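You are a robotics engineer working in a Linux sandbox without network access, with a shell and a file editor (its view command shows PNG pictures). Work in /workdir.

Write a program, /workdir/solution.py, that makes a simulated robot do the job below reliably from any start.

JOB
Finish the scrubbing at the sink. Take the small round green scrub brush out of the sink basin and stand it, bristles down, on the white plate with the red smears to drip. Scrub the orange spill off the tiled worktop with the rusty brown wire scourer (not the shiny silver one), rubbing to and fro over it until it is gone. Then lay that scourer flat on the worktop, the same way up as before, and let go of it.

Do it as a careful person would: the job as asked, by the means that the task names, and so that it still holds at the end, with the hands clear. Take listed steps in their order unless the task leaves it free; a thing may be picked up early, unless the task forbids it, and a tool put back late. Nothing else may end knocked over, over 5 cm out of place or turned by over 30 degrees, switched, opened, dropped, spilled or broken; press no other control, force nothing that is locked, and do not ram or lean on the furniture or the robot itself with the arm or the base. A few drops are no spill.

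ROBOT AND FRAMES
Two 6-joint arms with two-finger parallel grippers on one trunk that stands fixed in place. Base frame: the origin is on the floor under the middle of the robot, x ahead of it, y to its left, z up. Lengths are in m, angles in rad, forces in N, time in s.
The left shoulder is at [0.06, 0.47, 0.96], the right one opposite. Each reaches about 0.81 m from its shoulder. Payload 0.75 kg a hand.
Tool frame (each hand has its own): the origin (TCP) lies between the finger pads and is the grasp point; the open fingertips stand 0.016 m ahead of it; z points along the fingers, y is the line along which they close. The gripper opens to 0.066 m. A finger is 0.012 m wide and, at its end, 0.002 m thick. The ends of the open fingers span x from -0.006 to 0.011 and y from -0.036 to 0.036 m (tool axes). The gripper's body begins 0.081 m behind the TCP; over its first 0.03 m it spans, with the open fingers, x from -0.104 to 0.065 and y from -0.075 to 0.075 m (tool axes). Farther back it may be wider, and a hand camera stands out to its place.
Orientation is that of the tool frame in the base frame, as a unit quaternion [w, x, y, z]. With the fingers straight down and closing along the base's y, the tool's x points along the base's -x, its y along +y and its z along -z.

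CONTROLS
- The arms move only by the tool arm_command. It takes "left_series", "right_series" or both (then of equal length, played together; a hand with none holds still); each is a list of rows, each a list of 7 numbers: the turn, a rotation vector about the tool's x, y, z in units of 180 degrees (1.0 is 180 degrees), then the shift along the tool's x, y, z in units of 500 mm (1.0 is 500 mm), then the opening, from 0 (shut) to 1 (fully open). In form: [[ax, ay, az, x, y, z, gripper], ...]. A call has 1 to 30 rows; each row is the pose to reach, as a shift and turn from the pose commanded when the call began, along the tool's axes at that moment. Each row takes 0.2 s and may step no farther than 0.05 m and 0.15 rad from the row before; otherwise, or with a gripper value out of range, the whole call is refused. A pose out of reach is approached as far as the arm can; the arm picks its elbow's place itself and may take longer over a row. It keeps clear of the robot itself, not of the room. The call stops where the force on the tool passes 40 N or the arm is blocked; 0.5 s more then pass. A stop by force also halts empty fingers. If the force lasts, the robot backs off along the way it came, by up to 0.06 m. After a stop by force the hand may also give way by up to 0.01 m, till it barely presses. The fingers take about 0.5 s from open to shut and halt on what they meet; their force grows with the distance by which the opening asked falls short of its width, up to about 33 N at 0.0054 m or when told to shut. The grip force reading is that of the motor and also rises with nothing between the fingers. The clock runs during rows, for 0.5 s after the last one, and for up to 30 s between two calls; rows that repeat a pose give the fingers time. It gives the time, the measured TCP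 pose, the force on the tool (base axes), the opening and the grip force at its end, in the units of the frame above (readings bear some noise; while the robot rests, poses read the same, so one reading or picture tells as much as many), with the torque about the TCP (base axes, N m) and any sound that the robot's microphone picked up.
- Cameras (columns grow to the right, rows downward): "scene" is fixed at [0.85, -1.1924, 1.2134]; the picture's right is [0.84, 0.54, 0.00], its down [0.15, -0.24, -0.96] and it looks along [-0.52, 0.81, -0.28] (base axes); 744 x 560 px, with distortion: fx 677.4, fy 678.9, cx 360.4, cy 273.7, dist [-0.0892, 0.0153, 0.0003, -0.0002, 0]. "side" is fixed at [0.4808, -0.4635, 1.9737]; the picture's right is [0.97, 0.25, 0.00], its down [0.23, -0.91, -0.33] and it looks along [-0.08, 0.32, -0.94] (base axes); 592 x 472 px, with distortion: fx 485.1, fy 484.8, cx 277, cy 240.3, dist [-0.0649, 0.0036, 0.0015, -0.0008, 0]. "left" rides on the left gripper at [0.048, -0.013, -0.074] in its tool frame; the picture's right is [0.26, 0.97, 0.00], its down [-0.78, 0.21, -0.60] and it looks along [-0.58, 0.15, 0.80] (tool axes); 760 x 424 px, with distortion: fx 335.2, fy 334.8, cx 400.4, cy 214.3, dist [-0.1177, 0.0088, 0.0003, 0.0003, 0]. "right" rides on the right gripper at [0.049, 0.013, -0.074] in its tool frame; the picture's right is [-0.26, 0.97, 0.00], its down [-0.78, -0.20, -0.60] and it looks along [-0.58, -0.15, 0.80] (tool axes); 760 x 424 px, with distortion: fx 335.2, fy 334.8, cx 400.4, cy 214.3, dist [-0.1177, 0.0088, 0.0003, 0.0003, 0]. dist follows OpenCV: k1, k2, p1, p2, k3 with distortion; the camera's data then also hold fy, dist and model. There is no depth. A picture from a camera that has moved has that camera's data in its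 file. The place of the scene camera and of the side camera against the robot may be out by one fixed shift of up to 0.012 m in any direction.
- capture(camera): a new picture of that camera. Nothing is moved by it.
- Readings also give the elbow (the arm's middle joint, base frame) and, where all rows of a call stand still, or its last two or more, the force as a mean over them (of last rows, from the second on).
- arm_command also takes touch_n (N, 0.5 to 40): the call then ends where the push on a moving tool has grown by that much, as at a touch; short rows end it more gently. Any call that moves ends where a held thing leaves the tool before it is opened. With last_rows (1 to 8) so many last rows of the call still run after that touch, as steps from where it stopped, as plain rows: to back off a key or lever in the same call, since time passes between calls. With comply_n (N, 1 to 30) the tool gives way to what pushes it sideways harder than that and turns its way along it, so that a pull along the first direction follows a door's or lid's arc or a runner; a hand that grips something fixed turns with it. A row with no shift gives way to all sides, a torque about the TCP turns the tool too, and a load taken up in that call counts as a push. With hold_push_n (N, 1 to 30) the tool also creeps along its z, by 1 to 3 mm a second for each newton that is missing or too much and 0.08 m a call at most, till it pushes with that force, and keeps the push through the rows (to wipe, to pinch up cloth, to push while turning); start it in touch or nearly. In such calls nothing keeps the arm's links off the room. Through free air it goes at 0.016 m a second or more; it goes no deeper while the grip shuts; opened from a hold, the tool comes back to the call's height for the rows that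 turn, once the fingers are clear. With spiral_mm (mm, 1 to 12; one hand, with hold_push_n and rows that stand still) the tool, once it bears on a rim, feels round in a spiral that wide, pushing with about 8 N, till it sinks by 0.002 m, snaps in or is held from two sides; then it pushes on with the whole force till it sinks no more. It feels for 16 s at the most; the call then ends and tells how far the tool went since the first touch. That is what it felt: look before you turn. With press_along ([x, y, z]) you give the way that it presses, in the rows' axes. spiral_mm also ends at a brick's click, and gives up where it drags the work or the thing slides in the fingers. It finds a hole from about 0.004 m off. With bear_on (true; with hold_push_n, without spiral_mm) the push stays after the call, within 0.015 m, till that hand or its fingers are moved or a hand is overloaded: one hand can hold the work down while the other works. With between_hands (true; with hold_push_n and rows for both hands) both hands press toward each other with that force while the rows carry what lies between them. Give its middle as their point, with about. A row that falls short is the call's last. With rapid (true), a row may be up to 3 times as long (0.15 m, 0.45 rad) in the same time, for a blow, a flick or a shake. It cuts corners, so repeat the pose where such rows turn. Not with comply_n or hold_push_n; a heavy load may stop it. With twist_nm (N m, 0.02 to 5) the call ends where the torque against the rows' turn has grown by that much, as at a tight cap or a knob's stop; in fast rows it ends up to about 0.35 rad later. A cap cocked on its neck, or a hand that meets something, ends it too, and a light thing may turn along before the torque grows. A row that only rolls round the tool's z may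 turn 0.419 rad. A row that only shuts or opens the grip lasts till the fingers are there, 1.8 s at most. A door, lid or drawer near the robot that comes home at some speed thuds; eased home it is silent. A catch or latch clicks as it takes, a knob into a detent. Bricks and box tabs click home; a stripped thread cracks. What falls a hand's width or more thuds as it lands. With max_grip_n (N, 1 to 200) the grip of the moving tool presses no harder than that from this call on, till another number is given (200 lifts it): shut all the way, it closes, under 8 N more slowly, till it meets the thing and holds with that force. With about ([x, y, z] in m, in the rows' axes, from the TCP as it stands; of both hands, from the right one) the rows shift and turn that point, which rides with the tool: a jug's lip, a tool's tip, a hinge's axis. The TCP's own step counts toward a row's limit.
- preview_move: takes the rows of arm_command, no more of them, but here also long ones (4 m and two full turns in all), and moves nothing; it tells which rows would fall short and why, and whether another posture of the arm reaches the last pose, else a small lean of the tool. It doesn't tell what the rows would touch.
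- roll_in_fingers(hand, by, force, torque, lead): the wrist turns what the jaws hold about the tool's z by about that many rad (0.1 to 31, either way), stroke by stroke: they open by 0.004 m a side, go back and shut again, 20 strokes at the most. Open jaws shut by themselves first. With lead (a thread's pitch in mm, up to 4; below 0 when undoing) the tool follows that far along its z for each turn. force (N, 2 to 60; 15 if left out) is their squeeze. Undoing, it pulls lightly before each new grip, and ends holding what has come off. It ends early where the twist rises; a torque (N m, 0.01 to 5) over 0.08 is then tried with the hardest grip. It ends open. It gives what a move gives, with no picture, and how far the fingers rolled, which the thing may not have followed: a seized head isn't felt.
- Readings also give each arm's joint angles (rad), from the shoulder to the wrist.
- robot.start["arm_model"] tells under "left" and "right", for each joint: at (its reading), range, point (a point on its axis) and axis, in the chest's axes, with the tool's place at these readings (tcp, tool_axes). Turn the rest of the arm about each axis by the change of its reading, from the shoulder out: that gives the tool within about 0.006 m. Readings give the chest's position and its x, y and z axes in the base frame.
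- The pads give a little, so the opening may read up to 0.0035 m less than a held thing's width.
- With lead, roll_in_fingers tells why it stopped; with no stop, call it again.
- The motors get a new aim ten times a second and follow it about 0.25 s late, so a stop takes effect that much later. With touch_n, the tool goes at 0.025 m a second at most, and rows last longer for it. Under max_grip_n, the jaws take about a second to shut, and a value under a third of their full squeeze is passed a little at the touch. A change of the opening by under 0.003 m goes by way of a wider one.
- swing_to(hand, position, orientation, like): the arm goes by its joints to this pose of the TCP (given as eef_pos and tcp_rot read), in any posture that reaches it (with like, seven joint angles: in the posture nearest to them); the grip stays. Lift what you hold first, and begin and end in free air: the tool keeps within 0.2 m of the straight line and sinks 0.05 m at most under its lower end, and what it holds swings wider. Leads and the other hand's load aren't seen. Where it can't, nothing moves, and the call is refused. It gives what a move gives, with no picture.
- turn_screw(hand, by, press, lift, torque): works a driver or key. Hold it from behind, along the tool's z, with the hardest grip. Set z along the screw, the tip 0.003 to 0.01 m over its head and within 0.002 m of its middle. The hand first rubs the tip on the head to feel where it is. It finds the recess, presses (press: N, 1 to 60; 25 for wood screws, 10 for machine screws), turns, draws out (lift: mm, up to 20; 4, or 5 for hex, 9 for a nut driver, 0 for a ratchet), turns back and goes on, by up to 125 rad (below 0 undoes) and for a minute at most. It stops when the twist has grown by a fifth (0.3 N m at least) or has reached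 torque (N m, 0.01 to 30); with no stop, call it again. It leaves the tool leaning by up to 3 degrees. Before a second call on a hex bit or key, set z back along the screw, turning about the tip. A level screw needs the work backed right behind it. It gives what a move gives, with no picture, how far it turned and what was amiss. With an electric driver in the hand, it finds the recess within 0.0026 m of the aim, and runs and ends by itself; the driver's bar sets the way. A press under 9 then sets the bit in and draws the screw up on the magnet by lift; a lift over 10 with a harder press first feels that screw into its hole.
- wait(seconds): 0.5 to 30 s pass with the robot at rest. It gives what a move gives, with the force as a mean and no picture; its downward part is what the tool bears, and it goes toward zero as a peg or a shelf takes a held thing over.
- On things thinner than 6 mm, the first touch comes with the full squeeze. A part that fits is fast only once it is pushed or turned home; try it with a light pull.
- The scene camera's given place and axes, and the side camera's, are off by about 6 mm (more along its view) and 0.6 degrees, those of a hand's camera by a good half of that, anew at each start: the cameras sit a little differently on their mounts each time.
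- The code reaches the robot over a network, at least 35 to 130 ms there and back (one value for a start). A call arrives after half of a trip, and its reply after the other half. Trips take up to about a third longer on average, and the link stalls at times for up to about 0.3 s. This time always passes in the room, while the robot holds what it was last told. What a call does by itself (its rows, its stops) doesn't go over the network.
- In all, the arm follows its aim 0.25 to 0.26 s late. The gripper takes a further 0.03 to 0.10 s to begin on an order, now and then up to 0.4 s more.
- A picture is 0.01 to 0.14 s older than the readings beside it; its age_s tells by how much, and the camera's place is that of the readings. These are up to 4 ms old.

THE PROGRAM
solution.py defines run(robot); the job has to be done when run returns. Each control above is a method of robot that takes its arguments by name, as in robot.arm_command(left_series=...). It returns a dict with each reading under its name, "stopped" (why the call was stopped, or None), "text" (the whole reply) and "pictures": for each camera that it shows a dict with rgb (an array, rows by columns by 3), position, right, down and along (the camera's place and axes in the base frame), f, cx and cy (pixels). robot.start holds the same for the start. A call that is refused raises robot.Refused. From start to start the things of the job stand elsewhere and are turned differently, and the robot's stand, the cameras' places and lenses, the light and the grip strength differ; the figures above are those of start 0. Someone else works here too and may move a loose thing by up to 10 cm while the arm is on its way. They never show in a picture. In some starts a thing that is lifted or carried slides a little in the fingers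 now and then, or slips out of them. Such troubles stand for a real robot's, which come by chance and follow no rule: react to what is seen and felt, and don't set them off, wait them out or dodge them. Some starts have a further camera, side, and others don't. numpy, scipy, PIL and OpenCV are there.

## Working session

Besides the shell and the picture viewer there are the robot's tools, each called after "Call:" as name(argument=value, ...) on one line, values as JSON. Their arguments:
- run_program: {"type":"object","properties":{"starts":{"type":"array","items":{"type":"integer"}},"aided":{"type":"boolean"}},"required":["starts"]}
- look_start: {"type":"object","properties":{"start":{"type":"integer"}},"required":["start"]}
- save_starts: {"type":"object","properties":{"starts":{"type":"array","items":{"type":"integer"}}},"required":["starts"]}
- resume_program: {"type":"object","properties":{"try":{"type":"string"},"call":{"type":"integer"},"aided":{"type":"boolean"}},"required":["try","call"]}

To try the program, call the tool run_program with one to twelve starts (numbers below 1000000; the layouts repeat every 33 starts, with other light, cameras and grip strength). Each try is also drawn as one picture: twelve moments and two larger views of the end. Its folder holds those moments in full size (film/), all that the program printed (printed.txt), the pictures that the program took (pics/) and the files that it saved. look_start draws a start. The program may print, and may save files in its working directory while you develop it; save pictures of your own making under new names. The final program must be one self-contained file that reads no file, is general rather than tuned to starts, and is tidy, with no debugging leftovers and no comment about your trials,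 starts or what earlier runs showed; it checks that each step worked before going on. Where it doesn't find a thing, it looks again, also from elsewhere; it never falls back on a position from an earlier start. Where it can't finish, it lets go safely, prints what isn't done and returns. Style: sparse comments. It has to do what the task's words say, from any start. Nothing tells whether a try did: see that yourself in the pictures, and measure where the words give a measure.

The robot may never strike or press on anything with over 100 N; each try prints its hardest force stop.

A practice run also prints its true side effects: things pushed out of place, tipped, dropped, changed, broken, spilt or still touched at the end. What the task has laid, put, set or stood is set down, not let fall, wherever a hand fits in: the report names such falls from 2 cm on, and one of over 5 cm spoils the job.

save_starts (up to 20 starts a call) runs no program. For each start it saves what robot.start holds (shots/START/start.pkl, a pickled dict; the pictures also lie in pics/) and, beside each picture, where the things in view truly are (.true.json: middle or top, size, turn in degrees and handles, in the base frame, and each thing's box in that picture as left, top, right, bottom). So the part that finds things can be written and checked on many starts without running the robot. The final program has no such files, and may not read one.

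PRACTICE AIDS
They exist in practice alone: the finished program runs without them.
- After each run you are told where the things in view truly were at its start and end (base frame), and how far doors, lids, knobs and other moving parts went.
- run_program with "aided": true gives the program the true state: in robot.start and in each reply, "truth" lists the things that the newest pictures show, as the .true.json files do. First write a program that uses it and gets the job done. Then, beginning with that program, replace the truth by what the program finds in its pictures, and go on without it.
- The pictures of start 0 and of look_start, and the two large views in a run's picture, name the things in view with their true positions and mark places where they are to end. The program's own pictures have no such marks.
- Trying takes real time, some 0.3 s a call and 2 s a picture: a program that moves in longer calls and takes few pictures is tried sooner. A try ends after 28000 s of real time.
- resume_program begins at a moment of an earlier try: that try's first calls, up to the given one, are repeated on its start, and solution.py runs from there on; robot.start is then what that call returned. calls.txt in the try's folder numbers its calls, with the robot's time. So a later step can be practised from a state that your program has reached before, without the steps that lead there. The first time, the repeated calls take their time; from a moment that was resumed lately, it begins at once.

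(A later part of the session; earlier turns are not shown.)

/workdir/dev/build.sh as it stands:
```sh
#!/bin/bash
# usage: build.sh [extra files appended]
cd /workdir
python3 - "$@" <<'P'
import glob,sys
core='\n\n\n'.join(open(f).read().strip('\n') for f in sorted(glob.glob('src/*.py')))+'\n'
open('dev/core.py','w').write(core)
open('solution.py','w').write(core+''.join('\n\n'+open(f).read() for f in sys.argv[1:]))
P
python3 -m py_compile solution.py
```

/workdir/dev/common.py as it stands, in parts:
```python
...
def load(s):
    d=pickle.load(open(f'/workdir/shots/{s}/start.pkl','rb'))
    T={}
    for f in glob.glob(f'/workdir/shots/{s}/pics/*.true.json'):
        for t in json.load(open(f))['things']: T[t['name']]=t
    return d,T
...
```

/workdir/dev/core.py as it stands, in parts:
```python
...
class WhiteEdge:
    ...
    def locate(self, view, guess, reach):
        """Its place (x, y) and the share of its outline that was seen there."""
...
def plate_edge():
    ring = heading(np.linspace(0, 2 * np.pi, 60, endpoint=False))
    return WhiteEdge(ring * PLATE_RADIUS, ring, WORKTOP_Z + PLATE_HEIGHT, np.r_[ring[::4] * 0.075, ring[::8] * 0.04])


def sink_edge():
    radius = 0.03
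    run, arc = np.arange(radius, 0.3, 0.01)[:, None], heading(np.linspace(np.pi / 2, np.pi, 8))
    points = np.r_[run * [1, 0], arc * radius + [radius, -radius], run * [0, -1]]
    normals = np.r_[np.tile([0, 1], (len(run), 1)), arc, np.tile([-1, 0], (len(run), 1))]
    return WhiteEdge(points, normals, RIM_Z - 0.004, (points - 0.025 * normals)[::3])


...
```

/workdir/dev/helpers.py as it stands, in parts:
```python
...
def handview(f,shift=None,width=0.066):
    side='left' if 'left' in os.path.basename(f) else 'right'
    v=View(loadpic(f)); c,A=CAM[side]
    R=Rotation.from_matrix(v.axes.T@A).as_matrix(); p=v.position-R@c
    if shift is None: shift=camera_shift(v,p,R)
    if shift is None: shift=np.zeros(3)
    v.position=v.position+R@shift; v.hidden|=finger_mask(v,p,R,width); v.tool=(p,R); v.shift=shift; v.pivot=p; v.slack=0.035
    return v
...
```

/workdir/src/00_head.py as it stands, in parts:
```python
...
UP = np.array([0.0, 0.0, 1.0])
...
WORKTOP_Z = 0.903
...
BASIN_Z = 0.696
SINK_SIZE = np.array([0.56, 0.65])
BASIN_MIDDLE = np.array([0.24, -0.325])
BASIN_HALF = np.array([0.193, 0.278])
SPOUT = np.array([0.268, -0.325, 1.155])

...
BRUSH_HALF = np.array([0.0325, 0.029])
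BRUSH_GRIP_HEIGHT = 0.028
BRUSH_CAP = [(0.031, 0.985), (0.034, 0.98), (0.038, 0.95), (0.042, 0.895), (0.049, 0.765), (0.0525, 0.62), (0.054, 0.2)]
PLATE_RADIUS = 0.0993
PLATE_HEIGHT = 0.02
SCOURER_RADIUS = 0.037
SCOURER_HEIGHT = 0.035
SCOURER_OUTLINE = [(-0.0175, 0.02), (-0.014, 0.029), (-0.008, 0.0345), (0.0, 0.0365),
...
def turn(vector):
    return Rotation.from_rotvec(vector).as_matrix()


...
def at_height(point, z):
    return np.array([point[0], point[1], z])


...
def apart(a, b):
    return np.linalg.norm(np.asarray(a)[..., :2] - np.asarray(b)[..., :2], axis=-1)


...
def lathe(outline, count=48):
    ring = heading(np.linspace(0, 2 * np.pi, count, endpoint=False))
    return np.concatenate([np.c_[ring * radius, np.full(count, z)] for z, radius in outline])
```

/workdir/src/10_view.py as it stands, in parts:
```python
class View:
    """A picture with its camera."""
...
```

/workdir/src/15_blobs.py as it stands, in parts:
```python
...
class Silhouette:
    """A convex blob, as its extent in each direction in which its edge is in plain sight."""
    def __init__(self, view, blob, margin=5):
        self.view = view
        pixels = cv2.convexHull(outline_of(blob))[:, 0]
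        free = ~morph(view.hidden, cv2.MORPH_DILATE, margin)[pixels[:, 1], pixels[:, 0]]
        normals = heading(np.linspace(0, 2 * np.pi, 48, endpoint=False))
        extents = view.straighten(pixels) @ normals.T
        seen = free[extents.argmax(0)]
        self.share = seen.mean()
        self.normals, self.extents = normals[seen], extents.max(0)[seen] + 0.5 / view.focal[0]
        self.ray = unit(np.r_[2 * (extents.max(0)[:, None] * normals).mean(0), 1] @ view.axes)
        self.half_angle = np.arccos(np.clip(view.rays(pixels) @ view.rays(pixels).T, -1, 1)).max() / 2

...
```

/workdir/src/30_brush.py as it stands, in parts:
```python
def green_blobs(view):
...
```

```bash
cd /workdir && cat src/20_arm.py src/30_brush.py src/31_white.py src/40_plan.py
```

```text
def find_tip_corners(view, position, axes):
    """Pixels of the open fingertips' corners, or None where they don't stand out."""
    bright = cv2.GaussianBlur(view.rgb.max(-1).astype(np.float32), (0, 0), 0.7)
    corners, half, zoom = [], 36, 3
    for corner in TIP_CORNERS:
        u, v = view.project(position + axes @ (corner - [0.005, 0, 0])).astype(int) - half
        patch = cv2.resize(bright[v:v + 2 * half, u:u + 2 * half], None, fx=zoom, fy=zoom,
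                           interpolation=cv2.INTER_CUBIC)
        dark, light = np.percentile(patch, [3, 70])
        fingers = blobs(patch < dark + 0.4 * (light - dark), 100)
        if light < 1.6 * dark + 15 or not fingers:
            return None
        pixels = (cv2.convexHull(outline_of(fingers[0]))[:, 0] + 0.5) / zoom - 0.5 + [u, v]
        rays = view.rays(pixels) @ axes
        eye = (view.position - position) @ axes
        points = eye + rays * (FINGERTIP - eye[2]) / rays[:, 2:]
        pixel = pixels[np.argmax(points[:, 0] - 0.6 * np.sign(corner[1]) * points[:, 1])]
        if np.abs(pixel - [u + half, v + half]).max() > half - 2:
            return None
        corners.append(pixel)
    return np.array(corners)


def camera_shift(view, position, axes):
    """How far a hand's camera sits from its given place (tool axes), told by the fingertips."""
    corners = find_tip_corners(view, position, axes)
    if corners is None:
        return None
    fit = least_squares(lambda shift: np.r_[
        (view.project(position + (TIP_CORNERS - shift) @ axes.T) - corners).ravel(), shift / 0.004],
        np.zeros(3), x_scale=0.001)
    return fit.x if fit.cost < 12 else None


def finger_mask(view, position, axes, width):
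    """The part of a hand camera's picture that the fingers cover."""
    mask = np.zeros(view.hidden.shape, np.uint8)
    tip = np.array([[0.009, 0.0008, 0.016], [0.009, 0.003, 0.016], [-0.001, 0.003, 0.016], [-0.001, 0.0008, 0.016]])
    root = np.array([[0.019, 0.003, -0.05], [0.027, 0.036, -0.05], [-0.02, 0.036, -0.05], [-0.02, 0.003, -0.05]])
    finger = np.concatenate([tip + (root - tip) * along for along in np.linspace(0, 1.4, 29)])
    for sign in (-1, 1):
        points = (finger + [0, width / 2, 0]) * [1, sign, 1]
        pixels = view.project(position + points @ axes.T)
        cv2.fillConvexPoly(mask, cv2.convexHull(pixels[pixels[:, 0] > -1e3].astype(np.int32)), 1)
    return mask > 0


class Arm:
    """One arm, moved by poses in the base frame."""

    def __init__(self, robot, side):
        self.robot, self.side = robot, side
        self.reading = robot.start
        self.outward = 1 if side == 'left' else -1
        self.shoulder = np.array(robot.start['arm_model'][side]['point'][1]) + robot.start['chest position']
        self.aim, self.aim_axes = self.position, self.axes
        self.opening = 1.0
        self.camera_shifts = []

    @property
    def position(self):
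        return np.array(self.reading[self.side + '_eef_pos'])

    @property
    def axes(self):
        return Rotation.from_quat(np.roll(self.reading[self.side + '_tcp_rot'], -1)).as_matrix()

    @property
    def width(self):
        return self.reading[self.side + '_grip_width']

    def bearing(self, point):
        return np.arctan2(point[1] - self.shoulder[1], point[0] - self.shoulder[0])

    def posture(self, position, axes):
        """Elbow, wrist and whether the pose is well within reach; also for arrays of poses."""
        fingers = axes[..., 2]
        wrist = position - HAND * fingers
        span = wrist - self.shoulder
        length = np.linalg.norm(span, axis=-1, keepdims=True)
        across = unit(np.cross(UP, span))
        along = (length ** 2 + UPPER_ARM ** 2 - FOREARM ** 2) / (2 * length)
        rise = np.sqrt(np.maximum(UPPER_ARM ** 2 - along ** 2, 0))
        elbow = self.shoulder + (along * span + rise * np.cross(span, across)) / length
        forearm = unit(wrist - elbow)
        bend = np.arccos(np.clip((forearm * fingers).sum(-1), -1, 1))
        hinge = unit(np.cross(forearm, fingers))
        reached = ((length[..., 0] < WRIST_REACH) & (apart(wrist, self.shoulder) > 0.14)
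                   & (bend > 0.2) & (bend < 2.1)
                   & ((hinge * across).sum(-1) > -0.1) & ((hinge * axes[..., 1]).sum(-1) > -0.8))
        return elbow, wrist, reached

    def reaches(self, position, axes):
        return self.posture(position, axes)[2]

    def clearance(self, position, axes, distance):
        """Least gap between the hand or forearm and the room, whose distance function is given."""
        elbow, wrist, _ = self.posture(position, axes)
        hand = position[..., None, :] + np.einsum('...ij,kj->...ki', axes, HAND_SPHERES[:, :3])
        along = np.linspace(0.05, 1, 14)
        forearm = wrist[..., None, :] + (elbow - wrist)[..., None, :] * along[:, None]
        return np.minimum((distance(hand) - HAND_SPHERES[:, 3]).min(-1),
                          (distance(forearm) - np.where(along < 0.4, 0.025, 0.017)).min(-1))

    def look(self):
        view = View(self.robot.capture(camera=self.side)['pictures'][self.side])
        position, axes = self.position, self.axes
        if self.width > FULL_OPENING - 0.0008 and len(self.camera_shifts) < 7:
            shift = camera_shift(view, position, axes)
            if shift is not None:
                self.camera_shifts.append(shift)
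        if self.camera_shifts:
            view.position += axes @ np.median(self.camera_shifts, axis=0)
        view.hidden |= finger_mask(view, position, axes, self.width)
        view.pivot, view.slack = position, 0.035
        return view

    def play(self, poses, **options):
        """One row for each pose. Returns why it ended early, or None."""
        for first in range(0, len(poses), 30):
            part = poses[first:first + 30]
            rows = [np.r_[turn_of(self.aim_axes.T @ axes) / np.pi, (position - self.aim) @ self.aim_axes / 0.5,
                          self.opening].tolist() for position, axes in part]
            self.reading = self.robot.arm_command(**{self.side + '_series': rows}, **options)
            why = self.reading['stopped'] or ('out of reach' if 'out of reach' in self.reading['text'] else None)
            if why is None:
                self.aim, self.aim_axes = part[-1]
                continue
            if "row's line" in why:
                way = unit(part[-1][0] - self.aim)
                self.aim = self.aim + way * (way @ (self.position - self.aim))
            else:
                self.aim, self.aim_axes = self.position, self.axes
            return why
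        return None

    def through(self, waypoints, step=0.035, rest=0, **options):
        """Straight lines through (position, axes) waypoints."""
        poses, start, start_axes = [], self.aim, self.aim_axes
        for position, axes in waypoints:
            rotation = turn_of(axes @ start_axes.T)
            count = int(max(np.linalg.norm(position - start) / step, np.linalg.norm(rotation) / 0.11)) + 1
            for share in np.arange(1, count + 1) / count:
                between, between_axes = start + (position - start) * share, turn(rotation * share) @ start_axes
                span = between - HAND * between_axes[:, 2] - self.shoulder
                poses.append((between - unit(span) * max(np.linalg.norm(span) - 0.602, 0), between_axes))
            start, start_axes = position, axes
        return self.play(poses + poses[-1:] * rest, **options)

    def move(self, position, axes=None, **options):
        return self.through([(position, self.aim_axes if axes is None else axes)], **options)

    def shift(self, offset, **options):
        return self.move(self.aim + offset, **options)

    def jaws(self, width, **options):
        self.opening = float(np.clip(width / FULL_OPENING, 0, 1))
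        return self.play([(self.aim, self.aim_axes)], **options)
def green_blobs(view):
    red, green, blue = np.moveaxis(blur(view.rgb, 0.8), -1, 0)
    excess = green - np.maximum(red, blue)
    found = []
    for core in blobs(morph((excess > 0.17 * green + 4) & (green > 1.5 * blue), cv2.MORPH_OPEN, 1), 40):
        level = 0.4 * np.median(excess[core])
        found += blobs(morph(core, cv2.MORPH_DILATE, 3) & (excess > level), 30, most=1)
    return found
def grid(middle, half, cell, z):
    """Points of a level square."""
    steps = np.arange(-half, half + cell / 2, cell)
    x, y = np.meshgrid(middle[0] + steps, middle[1] + steps, indexing='ij')
    return np.stack([x, y, np.full_like(x, z)], -1)


def logs(view):
    return np.log(blur(view.rgb, 0.8) + 8)


class WhiteEdge:
    """The level outline of a white thing, as points with outward normals."""

    def __init__(self, points, normals, z, inner):
        self.points, self.normals = np.c_[points, np.full(len(points), z)], np.c_[normals, np.zeros(len(points))]
        self.inner = np.c_[inner, np.full(len(inner), z)]

    def search(self, view, guess, reach):
        """The place near the guess where the outline best parts white from darker."""
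        band = 0.013
        places = grid(guess, reach, 0.008, 0).reshape(-1, 1, 3)
        whiteness = logs(view).min(-1)
        top = np.percentile(whiteness[~view.hidden], 98)
        whiteness[view.hidden] = np.nan
        within = view.sample(whiteness, places + self.points - band * self.normals)
        without = view.sample(whiteness, places + self.points + band * self.normals)
        inner = view.sample(whiteness, places + self.inner)
        steps = np.where((within > 0) & (without > 0), np.clip((within - without) / 0.12 - 0.3, -1, 1), 0)
        dark = np.where(inner > 0, np.clip((top - inner - 0.15) / 0.3, 0, 1), 0)
        return places[np.argmax(steps.mean(1) - dark.mean(1)), 0]

    def locate(self, view, guess, reach):
        """Its place (x, y) and the share of its outline that was seen there."""
        offsets = np.linspace(-0.024, 0.024, 49)
        whiteness = logs(view).min(-1)
        whiteness[morph(view.hidden, cv2.MORPH_DILATE, 4)] = np.nan
        state, share = np.r_[self.search(view, guess, reach)[:2], np.zeros(4)], 0.0

        def apparent(state):
            true = self.points + [state[0], state[1], state[2]]
            return view.pivot + (true - view.pivot) @ turn(state[3:]).T

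        for spread in (0.02, 0.01, 0.005):
            points = apparent(state)
            profile = view.sample(whiteness, points[:, None] + self.normals[:, None] * offsets[:, None])
            profile[profile < 2] = np.nan
            drop = np.nan_to_num(profile[:, :-4] - profile[:, 4:])
            pick = np.argmax(np.sqrt(np.maximum(drop, 0)) * np.exp(-0.5 * (offsets[2:-2] / spread) ** 2), axis=1)
            seen = drop[np.arange(len(pick)), pick] > 0.06
            if seen.sum() < 8:
                return state[:2], 0.0
            edge = points + self.normals * offsets[2:-2][pick, None]
            fit = least_squares(lambda s: np.r_[((apparent(s) - edge) * self.normals).sum(1)[seen] / 0.002,
                                                s[2] / 0.003, s[3:] / view.slack * 1.5],
                                state, loss='cauchy', f_scale=1.5, x_scale=0.01)
            state, share = fit.x, (np.abs(fit.fun[:-4]) < 1.5).sum() / len(points)
        return state[:2], share


def plate_edge():
    ring = heading(np.linspace(0, 2 * np.pi, 60, endpoint=False))
    return WhiteEdge(ring * PLATE_RADIUS, ring, WORKTOP_Z + PLATE_HEIGHT, np.r_[ring[::4] * 0.075, ring[::8] * 0.04])


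def sink_edge():
    radius = 0.03
    run, arc = np.arange(radius, 0.3, 0.01)[:, None], heading(np.linspace(np.pi / 2, np.pi, 8))
    points = np.r_[run * [1, 0], arc * radius + [radius, -radius], run * [0, -1]]
    normals = np.r_[np.tile([0, 1], (len(run), 1)), arc, np.tile([-1, 0], (len(run), 1))]
    return WhiteEdge(points, normals, RIM_Z - 0.004, (points - 0.025 * normals)[::3])
class Sink:
    """The sink with its tap and the worktop round it."""

    def __init__(self, corner):
        self.corner = np.array(corner[:2])
        self.spout = SPOUT + at_height(corner, 0)
        self.ledge = at_height(self.corner + [0.036, -0.036], RIM_Z)

    def inside(self, points):
        """How far inside the basin's walls."""
        taper = 0.015 * np.clip((RIM_Z - points[..., 2]) / (RIM_Z - BASIN_Z), 0, 1)
        return -box_distance(points, self.corner + BASIN_MIDDLE, BASIN_HALF, 0.06) - taper

    def distance(self, points):
        inside, above = self.inside(points), points[..., 2] - RIM_Z
        walls = np.hypot(np.maximum(inside, 0), np.maximum(above, 0)) + np.minimum(np.maximum(inside, above), 0)
        arch = np.clip(points, self.spout, self.spout + [0.22, 0, 0.2])
        stem = np.clip(points, self.spout + [0.21, -0.12, -0.25], self.spout + [0.22, 0, 0])
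        tap = np.minimum(np.linalg.norm(points - arch, axis=-1), np.linalg.norm(points - stem, axis=-1)) - 0.03
        return np.minimum(np.minimum(walls, tap), points[..., 2] - BASIN_Z)


def brush_width(angle):
    """Across a line turned by angle from the brush's short axis."""
    return 2 * np.hypot(BRUSH_HALF[0] * np.sin(angle), BRUSH_HALF[1] * np.cos(angle))


def plan_brush_grip(arm, sink, foot, brush_yaw, goal):
    """The best (cost, tool axes, turn about the vertical) to take a standing brush to the goal."""
    grip, goal_grip = foot + UP * BRUSH_GRIP_HEIGHT, goal + UP * BRUSH_GRIP_HEIGHT
    swivels = np.radians(np.arange(-120, 121, 5))
    yaws, goal_yaws = arm.bearing(foot) + swivels, arm.bearing(goal) + swivels
    best = (np.inf, None, None)
    for tilt, lean in itertools.product(np.radians(np.arange(-30, 51, 5)), np.radians(np.arange(-15, 16, 5))):
        axes = attitude(goal_yaws, tilt, lean)
        usable = arm.reaches(goal_grip, axes) & arm.reaches(goal_grip + 0.03 * UP, axes)
        if not usable.any():
            continue
        goal_yaw = goal_yaws[usable][np.argmin(np.abs(swivels[usable]))]
        axes = attitude(yaws, tilt, lean)
        stations = [grip - back * axes[..., 2] for back in (0.0, 0.06)]
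        gap = np.min([arm.clearance(station, axes, sink.distance) for station in stations], axis=0)
        reached = np.all([arm.reaches(station, axes) for station in stations], axis=0)
        cost = ((brush_width(yaws - brush_yaw) - 2 * BRUSH_HALF[1]) / 0.001 + (lean / 0.13) ** 2
                + (np.maximum(0.035 - gap, 0) / 0.011) ** 2 + ((tilt - 0.3) / 0.55) ** 2 + (swivels / 1.6) ** 2)
        cost[~reached | (gap < 0.002)] = np.inf
        pick = np.argmin(cost)
        if cost[pick] < best[0]:
            best = (cost[pick], axes[pick], goal_yaw - yaws[pick])
    return best
```

```bash
cd /workdir && cat dev/common.py dev/helpers.py dev/dbg.py dev/v.py dev/e2.py; ls runs; nproc
```

```text
import pickle, json, glob, sys, os, cv2
import numpy as np
sys.path.insert(0,'/workdir/dev')
from mont import mont
def load(s):
    d=pickle.load(open(f'/workdir/shots/{s}/start.pkl','rb'))
    T={}
    for f in glob.glob(f'/workdir/shots/{s}/pics/*.true.json'):
        for t in json.load(open(f))['things']: T[t['name']]=t
    return d,T
def loadpic(path):
    p=json.load(open(path[:-4]+'.json'))
    for k in ('position','right','down','along','dist'): p[k]=np.array(p[k],float)
    p['rgb']=cv2.imread(path)[...,::-1].copy()
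    return p
def project(p,X):
    X=np.asarray(X,float); R=np.array([p['right'],p['down'],p['along']])
    c=(X-p['position'])@R.T
    z=np.maximum(c[...,2],1e-6)
    x=c[...,0]/z;y=c[...,1]/z
    k1,k2,p1,p2,k3=p['dist']; r2=x*x+y*y
    g=1+k1*r2+k2*r2**2+k3*r2**3
    u=p['f']*(x*g+2*p1*x*y+p2*(r2+2*x*x))+p['cx']; v=p['fy']*(y*g+p1*(r2+2*y*y)+2*p2*x*y)+p['cy']
    bad=(c[...,2]<1e-3)|(r2>4)
    return np.stack([np.where(bad,-1e4,u),np.where(bad,-1e4,v)],-1)
def rays(p,uv):
    uv=np.asarray(uv,float).reshape(-1,1,2)
    K=np.array([[p['f'],0,p['cx']],[0,p['fy'],p['cy']],[0,0,1]])
    n=cv2.undistortPointsIter(uv,K,np.array(p['dist'],float),None,None,(3,50,1e-9)).reshape(-1,2)
    R=np.array([p['right'],p['down'],p['along']])
    d=np.c_[n,np.ones(len(n))]@R
    return d/np.linalg.norm(d,axis=1,keepdims=True)
def onplane(p,uv,z):
    d=rays(p,uv); t=(z-p['position'][2])/d[:,2]
    return p['position']+d*t[:,None]
def ortho(p,x0,x1,y0,y1,z,res):
    xs=x1-res*np.arange(round((x1-x0)/res)); ys=y1-res*np.arange(round((y1-y0)/res))
    G=np.stack(np.meshgrid(xs,ys,indexing='ij')+(np.full((len(xs),len(ys)),z),),-1)
    uv=project(p,G).astype(np.float32)
    return cv2.remap(p['rgb'],uv[...,0],uv[...,1],cv2.INTER_CUBIC)
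def triang(ps,uvs):
    A=np.zeros((3,3));b=np.zeros(3)
    for p,uv in zip(ps,uvs):
        d=rays(p,uv)[0]; M=np.eye(3)-np.outer(d,d); A+=M;b+=M@p['position']
    return np.linalg.solve(A,b)
from common import *
from core import *
CAM={'left':(np.array([0.0485,-0.0127,-0.0741]),np.array([[0.257,0.966,0],[-0.775,0.206,-0.597],[-0.577,0.154,0.802]])),
     'right':(np.array([0.0485,0.0127,-0.0741]),np.array([[-0.257,0.966,0],[-0.775,-0.206,-0.597],[-0.577,-0.154,0.802]]))}
def handview(f,shift=None,width=0.066):
    side='left' if 'left' in os.path.basename(f) else 'right'
    v=View(loadpic(f)); c,A=CAM[side]
    R=Rotation.from_matrix(v.axes.T@A).as_matrix(); p=v.position-R@c
    if shift is None: shift=camera_shift(v,p,R)
    if shift is None: shift=np.zeros(3)
    v.position=v.position+R@shift; v.hidden|=finger_mask(v,p,R,width); v.tool=(p,R); v.shift=shift; v.pivot=p; v.slack=0.035
    return v
STARTS=sorted(int(x) for x in os.listdir('/workdir/shots'))
def thing(r,name):
    for t in r.get('truth') or []:
        if name in t['name']: return t
def log(a, tag):
    r=a.reading; h=a.side
    print(tag,'t',r['time'],'p',r[h+'_eef_pos'],'lag',((a.position-a.aim)*1000).round(1),np.degrees(turn_of(a.axes@a.aim_axes.T)).round(1),'F',r[h+'_force'],'w',r[h+'_grip_width'],r[h+'_finger_force'],(r['stopped'] or '')[:90], 'OUT' if 'out of reach' in r['text'] else '')
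import sys,glob
from common import *
fs=[f for n in sys.argv[3:] for f in sorted(glob.glob(f'/workdir/runs/{n}*.png')+glob.glob(f'/workdir/runs/{n}*.jpg'))]
mont([cv2.imread(f)[...,::-1] for f in fs],int(sys.argv[1]),'/workdir/dev/m1.jpg',float(sys.argv[2]),[f.split('start')[1].split('/')[0]+':'+os.path.basename(f)[:-4] for f in fs])
def run(robot):
    import time; t0=time.time()
    L=Arm(robot,'left'); A=Arm(robot,'right')
    P=np.array(thing(robot.start,'plate')['centre']); B=thing(robot.start,'palm'); foot=at_height(B['centre'],BASIN_Z); by=np.radians(B['yaw'])
    sink=Sink(P[:2]+[-0.16,-0.15])
    L.move(np.array([0.28,P[1]+0.22,1.12]),attitude(0)); log(L,'L'); L.look()
    A.move(np.array([P[0]-0.24,P[1]-0.2,1.12]),attitude(0.85,0.05)); log(A,'survey'); A.look()
    c,ax,tu=plan_brush_grip(A,sink,foot,by,sink.ledge)
    g=foot+UP*BRUSH_GRIP_HEIGHT; pre=g-0.06*ax[:,2]
    A.move(at_height(pre,0.95),ax); log(A,'over'); A.look()
    A.move(at_height(pre,0.83),ax); log(A,'mid'); A.look()
    A.move(pre,ax,step=0.02); log(A,'pre'); A.look()
    if abs(foot[0]-0.649)<0.002:
        for yw,ti in ((0,0.8),(1.2,0.7),(0.6,0.4),(-0.7,0.6)):
            a=attitude(yw,ti); A.move(g-0.055*a[:,2]+0.02*UP,a); log(A,'v'); A.look()
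    print(np.round(A.camera_shifts,4))
    A.move(at_height(pre,0.95),ax)
    a=attitude(A.bearing(sink.ledge),0.3)
    A.move(sink.ledge+UP*0.05,a); A.jaws(0)
    offs={0.649:[(0.036,-0.036),(0.02,-0.02),(0.05,-0.05),(0.06,-0.06),(0.05,0.04)],0.659:[(0.012,-0.1),(0.025,-0.1),(0.038,-0.1),(0.05,-0.1),(0.036,-0.036)],0.501:[(0.1,-0.012),(0.1,-0.025),(0.1,-0.038),(0.1,-0.05),(0.036,-0.036)]}.get(round(foot[0],3),[])
    for o in offs:
        q=at_height(sink.corner+o,RIM_Z+0.03)-a@[0.008,0,0.016]
        A.move(q); A.shift(-UP*0.012); A.shift(at_height(q-A.position,-0.004))
        A.shift(-UP*0.04,step=0.003,touch_n=5); print(o,(A.position+A.axes@[0.008,0,0.016]-at_height(sink.corner,0)).round(4),bool(A.reading['stopped']))
        A.move(q)
    print('real',time.time()-t0)
003_start9
004_start9
005_start9
006_start9
007_start1
007_start15
007_start32
007_start9
2
```

```bash
cd /workdir && python3 dev/v.py 2 1.0 007_start32/pics/002 007_start32/pics/004 007_start32/pics/009 007_start32/pics/011 007_start32/pics/012 007_start15/pics/00; ls runs/007_start32/pics runs/007_start15/pics; cat runs/007_start32/printed.txt | cut -c1-220 | head -30
```

```text
runs/007_start15/pics:
000_left.json
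000_left.png
000_right.json
000_right.png
000_scene.json
000_scene.png
000_side.json
000_side.png
002_left.json
002_left.png
005_right.json
005_right.png
007_right.json
007_right.png
009_right.json
009_right.png
012_right.json
012_right.png

runs/007_start32/pics:
000_left.json
000_left.png
000_right.json
000_right.png
000_scene.json
000_scene.png
000_side.json
000_side.png
002_left.json
002_left.png
004_right.json
004_right.png
007_right.json
007_right.png
009_right.json
009_right.png
011_right.json
011_right.png
013_right.json
013_right.png
016_right.json
016_right.png
018_right.json
018_right.png
020_right.json
020_right.png
L t 1.2 p [0.2817, 0.1349, 1.1137] lag [ 1.7 -5.1 -6.3] [ 0.3  0.2 -0.2] F [9.5, -16.8, 6.9] w 0.066 0.1  
survey t 4.7 p [0.3087, -0.2807, 1.1146] lag [-1.3 -0.7 -5.4] [-1.3  0.3 -0. ] F [-10.4, -7.7, -9.4] w 0.066 0.1  
over t 8.0 p [0.6327, -0.4245, 0.9461] lag [-2.9 -1.7 -3.9] [-1.3  0.7  0.2] F [-26.3, -0.2, -5.9] w 0.066 0.1  
mid t 9.4 p [0.636, -0.4244, 0.832] lag [ 0.4 -1.6  2. ] [-0.9  0.1  0.3] F [5.9, 1.1, 5.0] w 0.066 0.1  
pre t 10.7 p [0.6361, -0.4245, 0.7832] lag [ 0.5 -1.7  1.2] [-0.9 -0.   0.3] F [5.3, 1.0, 4.9] w 0.066 0.0  
v t 12.9 p [0.609, -0.4223, 0.7619] lag [0. 0. 0.] [0. 0. 0.] F [15.1, 3.3, -10.2] w 0.066 0.2  OUT
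v t 13.7 p [0.609, -0.4222, 0.7621] lag [0. 0. 0.] [0. 0. 0.] F [14.9, 3.9, -10.9] w 0.066 0.1  OUT
v t 14.6 p [0.609, -0.4219, 0.7623] lag [0. 0. 0.] [0. 0. 0.] F [13.7, 3.9, -11.6] w 0.066 0.1  OUT
v t 17.1 p [0.6278, -0.396, 0.8078] lag [ 2.6 -1.  18.4] [-0.  -1.8  0.6] F [-18.0, -6.2, 3.4] w 0.066 0.0  
[[-0.004  -0.0024  0.0026]
 [-0.0044 -0.0026  0.0024]
 [-0.0045 -0.0025  0.0025]
 [-0.0047 -0.0026  0.0032]
 [-0.0045 -0.0025  0.0032]
 [-0.0047 -0.0026  0.0035]
 [-0.005  -0.0022  0.0034]]
(0.036, -0.036) [ 0.0374 -0.0345  0.9147] True
(0.02, -0.02) [ 0.0205 -0.0202  0.9143] True
(0.05, -0.05) [ 0.0523 -0.0491  0.9146] True
(0.06, -0.06) [ 0.063  -0.0611  0.9111] True
(0.05, 0.04) [0.0525 0.0403 0.9025] True
real 88.94658970832825
```

View /workdir/start0/pics/000_scene.png

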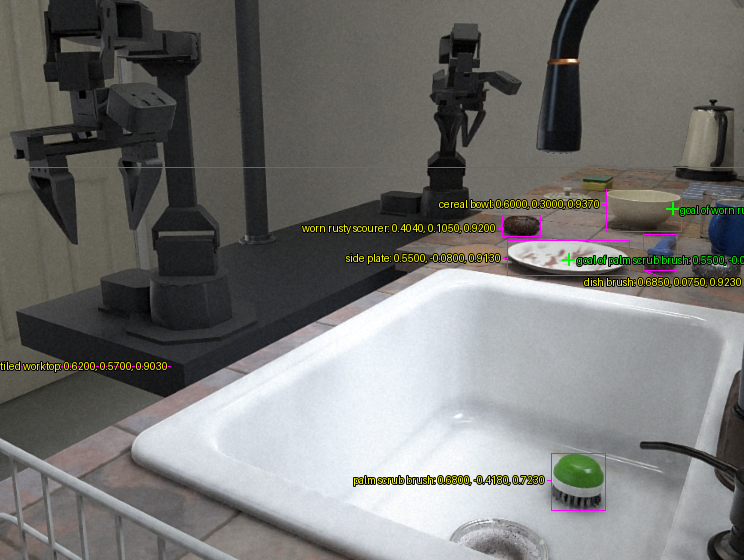

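View /workdir/start0/pics/000_side.png

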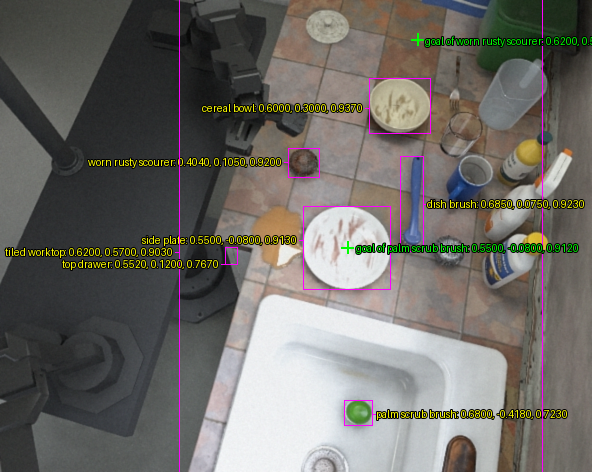

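View /workdir/dev/m1.jpg

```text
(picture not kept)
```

```bash
cd /workdir && cat dev/shape.py dev/twhite.py dev/tplan.py dev/e1.py | cut -c1-240; cat runs/007_start32/calls.txt | head -8 | cut -c1-200; ls runs/007_start32
```

```text
from helpers import *
fs=[(32,9),(32,11),(32,13),(1,11),(9,7),(9,9),(9,11),(15,12),(15,9)]
S=[];ims=[]
for s,n in fs:
    v=handview(f'runs/007_start{s}/pics/{n:03d}_right.png'); d,T=load(s); B=T['palm scrub brush']
    S.append((Silhouette(v,green_blobs(v)[0]),at_height(B['centre'],BASIN_Z),np.radians(B['yaw'])))
for s in range(0,33,2):
    d,T=load(s); B=T['palm scrub brush']; v=View(d['pictures']['scene'])
    b=[b for b in green_blobs(v) if np.linalg.norm(np.argwhere(b).mean(0)[::-1]-v.project(B['centre']))<30]
    S.append((Silhouette(v,b[0]),at_height(B['centre'],BASIN_Z),np.radians(B['yaw'])))
zs=np.array([0.0,0.003,0.007,0.011,0.015,0.018]); 
def shape(x):
    return lathe([(0.031+z,r) for z,r in zip(zs,np.r_[0.99,x[:5]])]+[(x[5],0.62),(x[6],0.45),(x[7],0.2)])*[0.0325,x[8],1]
x0=np.r_[0.98,0.94,0.88,0.8,0.74,0.052,0.053,0.054,0.029,np.zeros(6*len(S))]
def res(x):
    M=shape(x); r=[(x[:9]-x0[:9])/np.r_[[0.1]*5,[0.004]*4]]
    for i,(sil,f,y) in enumerate(S):
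        q=x[9+6*i:15+6*i]; r+=[sil.misfit(M@(turn(q[3:])@turn(UP*y)).T+f+q[:3])*(1 if i<len(fs) else 0.6),q[:3]/0.01,q[3:]/(0.03 if i<len(fs) else 0.01)]
    return np.concatenate(r)
r=least_squares(res,x0,x_scale=0.01,loss='soft_l1',max_nfev=30); print(r.x[:9].round(4),np.sqrt(np.mean(r.fun**2)))
for i in range(len(S)):
    q=r.x[9+6*i:15+6*i]; print((q[:3]*1000).round(1),np.degrees(q[3:]).round(1),'along',round(q[:3]@S[i][0].ray*1000,1))
for f in ['007_start32/pics/011_right','007_start1/pics/002_left']:
    v=handview(f'runs/{f}.png'); im=v.rgb.copy(); im[morph(v.hidden,cv2.MORPH_GRADIENT,1)]=(255,0,0); ims.append(im)
v0=handview('runs/004_start9/pics/000_left.png')
v=handview('runs/004_start9/pics/011_left.png',v0.shift,0.0084); im=v.rgb.copy(); im[morph(v.hidden,cv2.MORPH_GRADIENT,1)]=(255,0,0); ims.append(im)
mont(ims,3,'dev/m1.jpg',0.66)
from helpers import *
import time
for s in STARTS:
    d,T=load(s); P=np.array(T['side plate']['centre'][:2]); C=P+[-0.16,-0.15]
    v=View(d['pictures']['scene']); t=time.time(); o=f'{s:6d}'
    for E,tr,g in((plate_edge(),P,[0.55,0]),(sink_edge(),C,[0.5,-0.1])):
        x,sh=E.locate(v,g,0.4); o+=f' | {(x[0]-tr[0])*1000:4.0f} {(x[1]-tr[1])*1000:4.0f} {sh:.2f}'
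    o+=f' {time.time()-t:.1f}s'
    v=handview(f'shots/{s}/pics/000_right.png')
    for E,tr in((plate_edge(),P),(sink_edge(),C)):
        vis=v.sees(E.points+at_height(tr,0)).mean()
        if vis>0.3:
            x,sh=E.locate(v,tr+[0.03,0.02],0.13); o+=f' | {(x[0]-tr[0])*1000:4.0f} {(x[1]-tr[1])*1000:4.0f} {sh:.2f}/{vis:.2f}'
        else: o+=' |'+' '*20
    print(o)
from common import *
from core import *
import time
class Rb: pass
for s in range(33):
    d,T=load(s); rb=Rb(); rb.start=d; A=Arm(rb,'right')
    P=np.array(T['side plate']['centre']); B=T['palm scrub brush']; foot=at_height(B['centre'],BASIN_Z); by=np.radians(B['yaw'])
    sink=Sink(P[:2]+[-0.16,-0.15]); t=time.time()
    print(s,(foot-P)[:2].round(2),P[:2],end=' ')
    for nm,goal in (('plate',at_height(P,0.908)),('ledge',sink.ledge)):
        c,ax,tu=plan_brush_grip(A,sink,foot,by,goal)
        if ax is None: continue
        y,l,ti=Rotation.from_matrix(ax@FINGERS_DOWN).as_euler('ZXY')
        print(f'| {nm} c{c:.1f} swivel{np.degrees(y-A.bearing(foot)):.0f} tilt{-np.degrees(ti):.0f} lean{np.degrees(l):.0f} w{brush_width(y-by)*1000:.1f} gap{A.clearance(foot+UP*.028,ax,sink.distance)*1000:.0f}',end=' ')
    print(round(time.time()-t,1))
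def extra(r): print('   >>',[l for l in r['text'].split('\n') if not l.startswith(('left_','right_','chest','time','left joints','right joints'))])
def run(robot):
    L=Arm(robot,'left'); Rr=Arm(robot,'right'); L.r=Rr.r=robot.wait(seconds=0.5); L.grip=0
    P=np.array([0.55,0.12,0]); cmd=np.array([0.345,0.215,0.937]); z=0.937
    def path(pts,step=0.02):
        nonlocal cmd
        way=[];a=cmd
        for b in pts:
            b=np.array(b); n=int(np.ceil(np.linalg.norm(b-a)/step)); way+=[a+(b-a)*k/n for k in range(1,n+1)]; a=b
        for i in range(0,len(way),30):
            w=way[i:i+30]; L.rows([[0,0,0,*(DOWN.T@(x-cmd)/0.5),0] for x in w]); cmd=w[-1]; L.log('rub'); extra(L.r)
    rad=0.135
    arc=[[P[0]-rad*np.cos(a),P[1]+rad*np.sin(a),z] for a in np.linspace(0.6,-0.7,10)]
    path(arc+arc[-2::-1])
    L.by([-0.05,0.08,0.04]); extra(L.r); L.by([0,0.17,0]); L.log('a')
    L.by([0,0,-0.06],step=0.004,touch_n=3); L.log('touch'); extra(L.r)
    L.jaws(1); extra(L.r); L.by([0,0,0.04]); L.by([0,0.1,0]);L.by([0,0,-0.04]); L.log('b')
    L.by([0,0,-0.04],step=0.002,touch_n=5); L.log('touch'); extra(L.r)
    L.by([0,0,0.04]); L.log('b')
    Rr.r=L.r; Rr.by([0.5,0,0]); Rr.log('far'); extra(Rr.r); Rr.by([-0.05,0,0]); Rr.log('back'); extra(Rr.r)
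1 1.2 s arm_command
2 1.3 s capture
3 4.7 s arm_command
4 4.7 s capture
5 8.0 s arm_command
6 8.0 s capture
7 9.4 s arm_command
8 9.5 s capture
calls.txt
film
film.png
pics
printed.txt
solution.py
```

```bash
cd /workdir && python3 - <<'P'
import re
s=open('src/00_head.py').read()
s=s.replace("SINK_SIZE = np.array([0.56, 0.65])\n","")
s=s.replace("BASIN_MIDDLE = np.array([0.24, -0.325])","BASIN_MIDDLE = np.array([0.24, -0.33])")
s=s.replace("BASIN_HALF = np.array([0.193, 0.278])","BASIN_HALF = np.array([0.193, 0.28])")
s=s.replace("SPOUT = np.array([0.268, -0.325, 1.155])","SPOUT = np.array([0.268, -0.335, 1.155])\nLEDGE = np.array([0.034, -0.038])")
s=s.replace("PLATE_HEIGHT = 0.02\n","PLATE_HEIGHT = 0.02\nWELL_Z = WORKTOP_Z + 0.005\n")
open('src/00_head.py','w').write(s)
s=open('src/40_plan.py').read()
s=s.replace("self.corner + [0.036, -0.036]","self.corner + LEDGE")
open('src/40_plan.py','w').write(s)
P
cat >> src/30_brush.py <<'P'


class Brush:
    """The brush's pose, fitted to the outline of its green cap."""

    CAP = lathe(BRUSH_CAP) * [*BRUSH_HALF, 1] - UP * BRUSH_GRIP_HEIGHT

    def __init__(self, silhouette, floor=None):
        view = silhouette.view
        guess = silhouette.guess(BRUSH_HALF.mean()) - 0.012 * UP
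        height = guess[2] if floor is None else floor + BRUSH_GRIP_HEIGHT
        doubt = 1.0 if floor is None else 0.008 + view.slack * apart(guess, view.pivot)

        def axes(state):
            return turn([state[4], state[5], 0]) @ turn(UP * state[3])

        def misfit(state):
            return np.r_[silhouette.misfit(self.CAP @ axes(state).T + state[:3]) / silhouette.noise,
                         (state[2] - height) / doubt, state[4:] / view.slack]

        fit = min((least_squares(misfit, np.r_[guess, yaw, 0, 0], x_scale=[0.01, 0.01, 0.01, 1, 0.1, 0.1],
                                 loss='soft_l1', max_nfev=25) for yaw in (0.0, 1.05, 2.1)), key=lambda f: f.cost)
        self.middle, self.yaw, self.axis = fit.x[:3], fit.x[3], axes(fit.x)[:, 2]
        self.foot = self.middle - self.axis * BRUSH_GRIP_HEIGHT
        self.misfit = np.sqrt(np.mean(fit.fun ** 2))
        self.share = silhouette.share
P
sed -i 's|        self.half_angle = np.arccos(np.clip(view.rays(pixels) @ view.rays(pixels).T, -1, 1)).max() / 2|&\n        self.noise = 0.8 + 0.015 * self.half_angle * view.focal[0]|' src/15_blobs.py
dev/build.sh
cat > dev/tbrush.py <<'P'
from helpers import *
import time
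def rep(tag,v,B):
    for b in green_blobs(v):
        sil=Silhouette(v,b)
        if sil.share<0.3: continue
        t=time.time(); br=Brush(sil,BASIN_Z)
        print(tag,((br.foot-at_height(B['centre'],BASIN_Z))*1000).round(0),'yaw',round((np.degrees(br.yaw)-B['yaw']+90)%180-90),'tilt',np.degrees(br.axis[:2]).round(1),'mis %.2f share %.2f d %.2f t %.2f'%(br.misfit,br.share,np.linalg.norm(br.middle-v.position),time.time()-t))
for s in (32,1,9,15):
    d,T=load(s); B=T['palm scrub brush']; P=np.array(T['side plate']['centre'][:2])
    for f in sorted(glob.glob(f'runs/007_start{s}/pics/*right.png')):
        v=handview(f); rep(f[9:],v,B)
        if f[-13:-10] in('004','005'):
            for E,tr in((plate_edge(),P),(sink_edge(),P+[-0.16,-0.14])):
                t=time.time(); x,sh=E.locate(v,tr+[0.05,0.1],0.3); print('    white',((x-tr)*1000).round(),round(sh,2),round(time.time()-t,2))
for s in (0,10,15,3):
    d,T=load(s); B=T['palm scrub brush']
    for c in('scene','side'): rep(f'{s} {c}',View(d['pictures'][c]),B)
P
python3 dev/tbrush.py
```

```text
start32/pics/004_right.png [-26.  11. -24.] yaw 3 tilt [ 0.2 -0.6] mis 0.24 share 1.00 d 0.61 t 0.04
    white [-21.   5.] 0.85 0.19
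    white [-20.   9.] 0.79 0.14
start32/pics/007_right.png [-5. 10.  1.] yaw 4 tilt [-0.  0.] mis 0.12 share 0.42 d 0.29 t 0.04
start32/pics/009_right.png [-2.  2. -1.] yaw -1 tilt [ 0.1 -0.2] mis 0.17 share 0.69 d 0.18 t 0.04
start32/pics/011_right.png [-1. -1. -0.] yaw 0 tilt [ 0.5 -0.6] mis 0.16 share 1.00 d 0.14 t 0.03
start32/pics/013_right.png [  1. -15.  -5.] yaw 5 tilt [-0.2 -0.6] mis 0.16 share 1.00 d 0.14 t 0.04
start32/pics/016_right.png [  1. -15.  -5.] yaw 4 tilt [-0.  -0.8] mis 0.18 share 1.00 d 0.14 t 0.03
start32/pics/018_right.png [  1. -15.  -6.] yaw 6 tilt [-0.2 -0.8] mis 0.19 share 1.00 d 0.14 t 0.04
start32/pics/020_right.png [-8. -9. -9.] yaw -3 tilt [ 0.3 -0.6] mis 0.32 share 0.67 d 0.17 t 0.04
start1/pics/000_right.png [-17. -28. -17.] yaw 0 tilt [ 0.8 -0.1] mis 0.23 share 1.00 d 0.65 t 0.03
start1/pics/004_right.png [-20. -23. -12.] yaw -4 tilt [ 0.7 -0.4] mis 0.23 share 1.00 d 0.62 t 0.04
    white [ -4. -18.] 0.95 0.14
    white [-7. -4.] 0.71 0.15
start1/pics/007_right.png [ 42. 196. 290.] yaw -5 tilt [-19.2  19.6] mis 3.99 share 0.69 d 0.30 t 0.04
start1/pics/009_right.png [-4.  0. -1.] yaw -5 tilt [ 0.4 -0.1] mis 0.16 share 0.60 d 0.18 t 0.03
start1/pics/011_right.png [-2. -1. -0.] yaw -1 tilt [ 1.2 -1.2] mis 0.23 share 1.00 d 0.14 t 0.03
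    white [56. -5.] 0.72 0.14
    white [ 24. -12.] 0.79 0.13
start9/pics/007_right.png [ 14. -18. -11.] yaw 1 tilt [0.2 0.2] mis 0.26 share 1.00 d 0.33 t 0.04
start9/pics/009_right.png [  7. -10. -11.] yaw 4 tilt [0.3 0.1] mis 0.30 share 1.00 d 0.22 t 0.03
start9/pics/011_right.png [  3.  -6. -10.] yaw 4 tilt [-0.1  0. ] mis 0.35 share 1.00 d 0.17 t 0.04
start15/pics/005_right.png [ 362.  -43. -510.] yaw -13 tilt [ 0.8 -6.9] mis 2.90 share 1.00 d 1.17 t 0.05
start15/pics/005_right.png [ 502.   14. -720.] yaw 86 tilt [-0.   1.1] mis 3.14 share 1.00 d 1.41 t 0.05
    white [-23.  20.] 1.0 0.13
    white [-9.  1.] 0.98 0.15
start15/pics/007_right.png [ 3.  5. -2.] yaw -1 tilt [-0. -0.] mis 0.12 share 0.38 d 0.29 t 0.05
start15/pics/007_right.png [111. 733. 251.] yaw 22 tilt [42.4 -9.2] mis 5.50 share 0.50 d 0.83 t 0.05
start15/pics/009_right.png [ 2.  2. -1.] yaw 2 tilt [-0.   0.2] mis 0.19 share 0.69 d 0.19 t 0.04
start15/pics/012_right.png [ 2.  0. -0.] yaw 0 tilt [-0.8 -0.6] mis 0.24 share 1.00 d 0.15 t 0.04
0 scene [-0.  0.  2.] yaw 6 tilt [ 0.1 -0.3] mis 0.16 share 1.00 d 0.93 t 0.04
0 side [-79. 225. 997.] yaw 27 tilt [-31.5   0.6] mis 17.14 share 0.54 d 0.39 t 0.05
0 side [-8. -2. 15.] yaw -1 tilt [-0. -0.] mis 0.30 share 1.00 d 1.25 t 0.04
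10 scene [ 246. -290.  409.] yaw 80 tilt [-35.4  -9.1] mis 7.67 share 1.00 d 0.57 t 0.04
10 scene [ -60.  244. -111.] yaw 2 tilt [-0.2 18.1] mis 3.24 share 1.00 d 1.27 t 0.05
10 side [-1.  2. -2.] yaw 3 tilt [-0. -0.] mis 0.22 share 1.00 d 1.05 t 0.04
15 scene [  29. -314.  464.] yaw 15 tilt [ -0.  -38.1] mis 8.68 share 1.00 d 0.82 t 0.06
15 scene [ -8.  47. -14.] yaw -16 tilt [-0.5  0.1] mis 0.39 share 1.00 d 1.32 t 0.05
15 scene [ 546. 1631.  287.] yaw 12 tilt [-0.3 -0.8] mis 2.94 share 1.00 d 2.85 t 0.04
15 side [ 6. -2.  5.] yaw 5 tilt [0. 0.] mis 0.19 share 1.00 d 1.12 t 0.03
3 scene [  -7. -186.  408.] yaw 28 tilt [-37.3  -0.8] mis 8.08 share 1.00 d 0.41 t 0.06
3 scene [11. 13. -3.] yaw -3 tilt [-0.1 -0. ] mis 0.17 share 1.00 d 0.76 t 0.05
3 side [-2.  5.  1.] yaw -3 tilt [-0.  0.] mis 0.20 share 1.00 d 1.20 t 0.05
```

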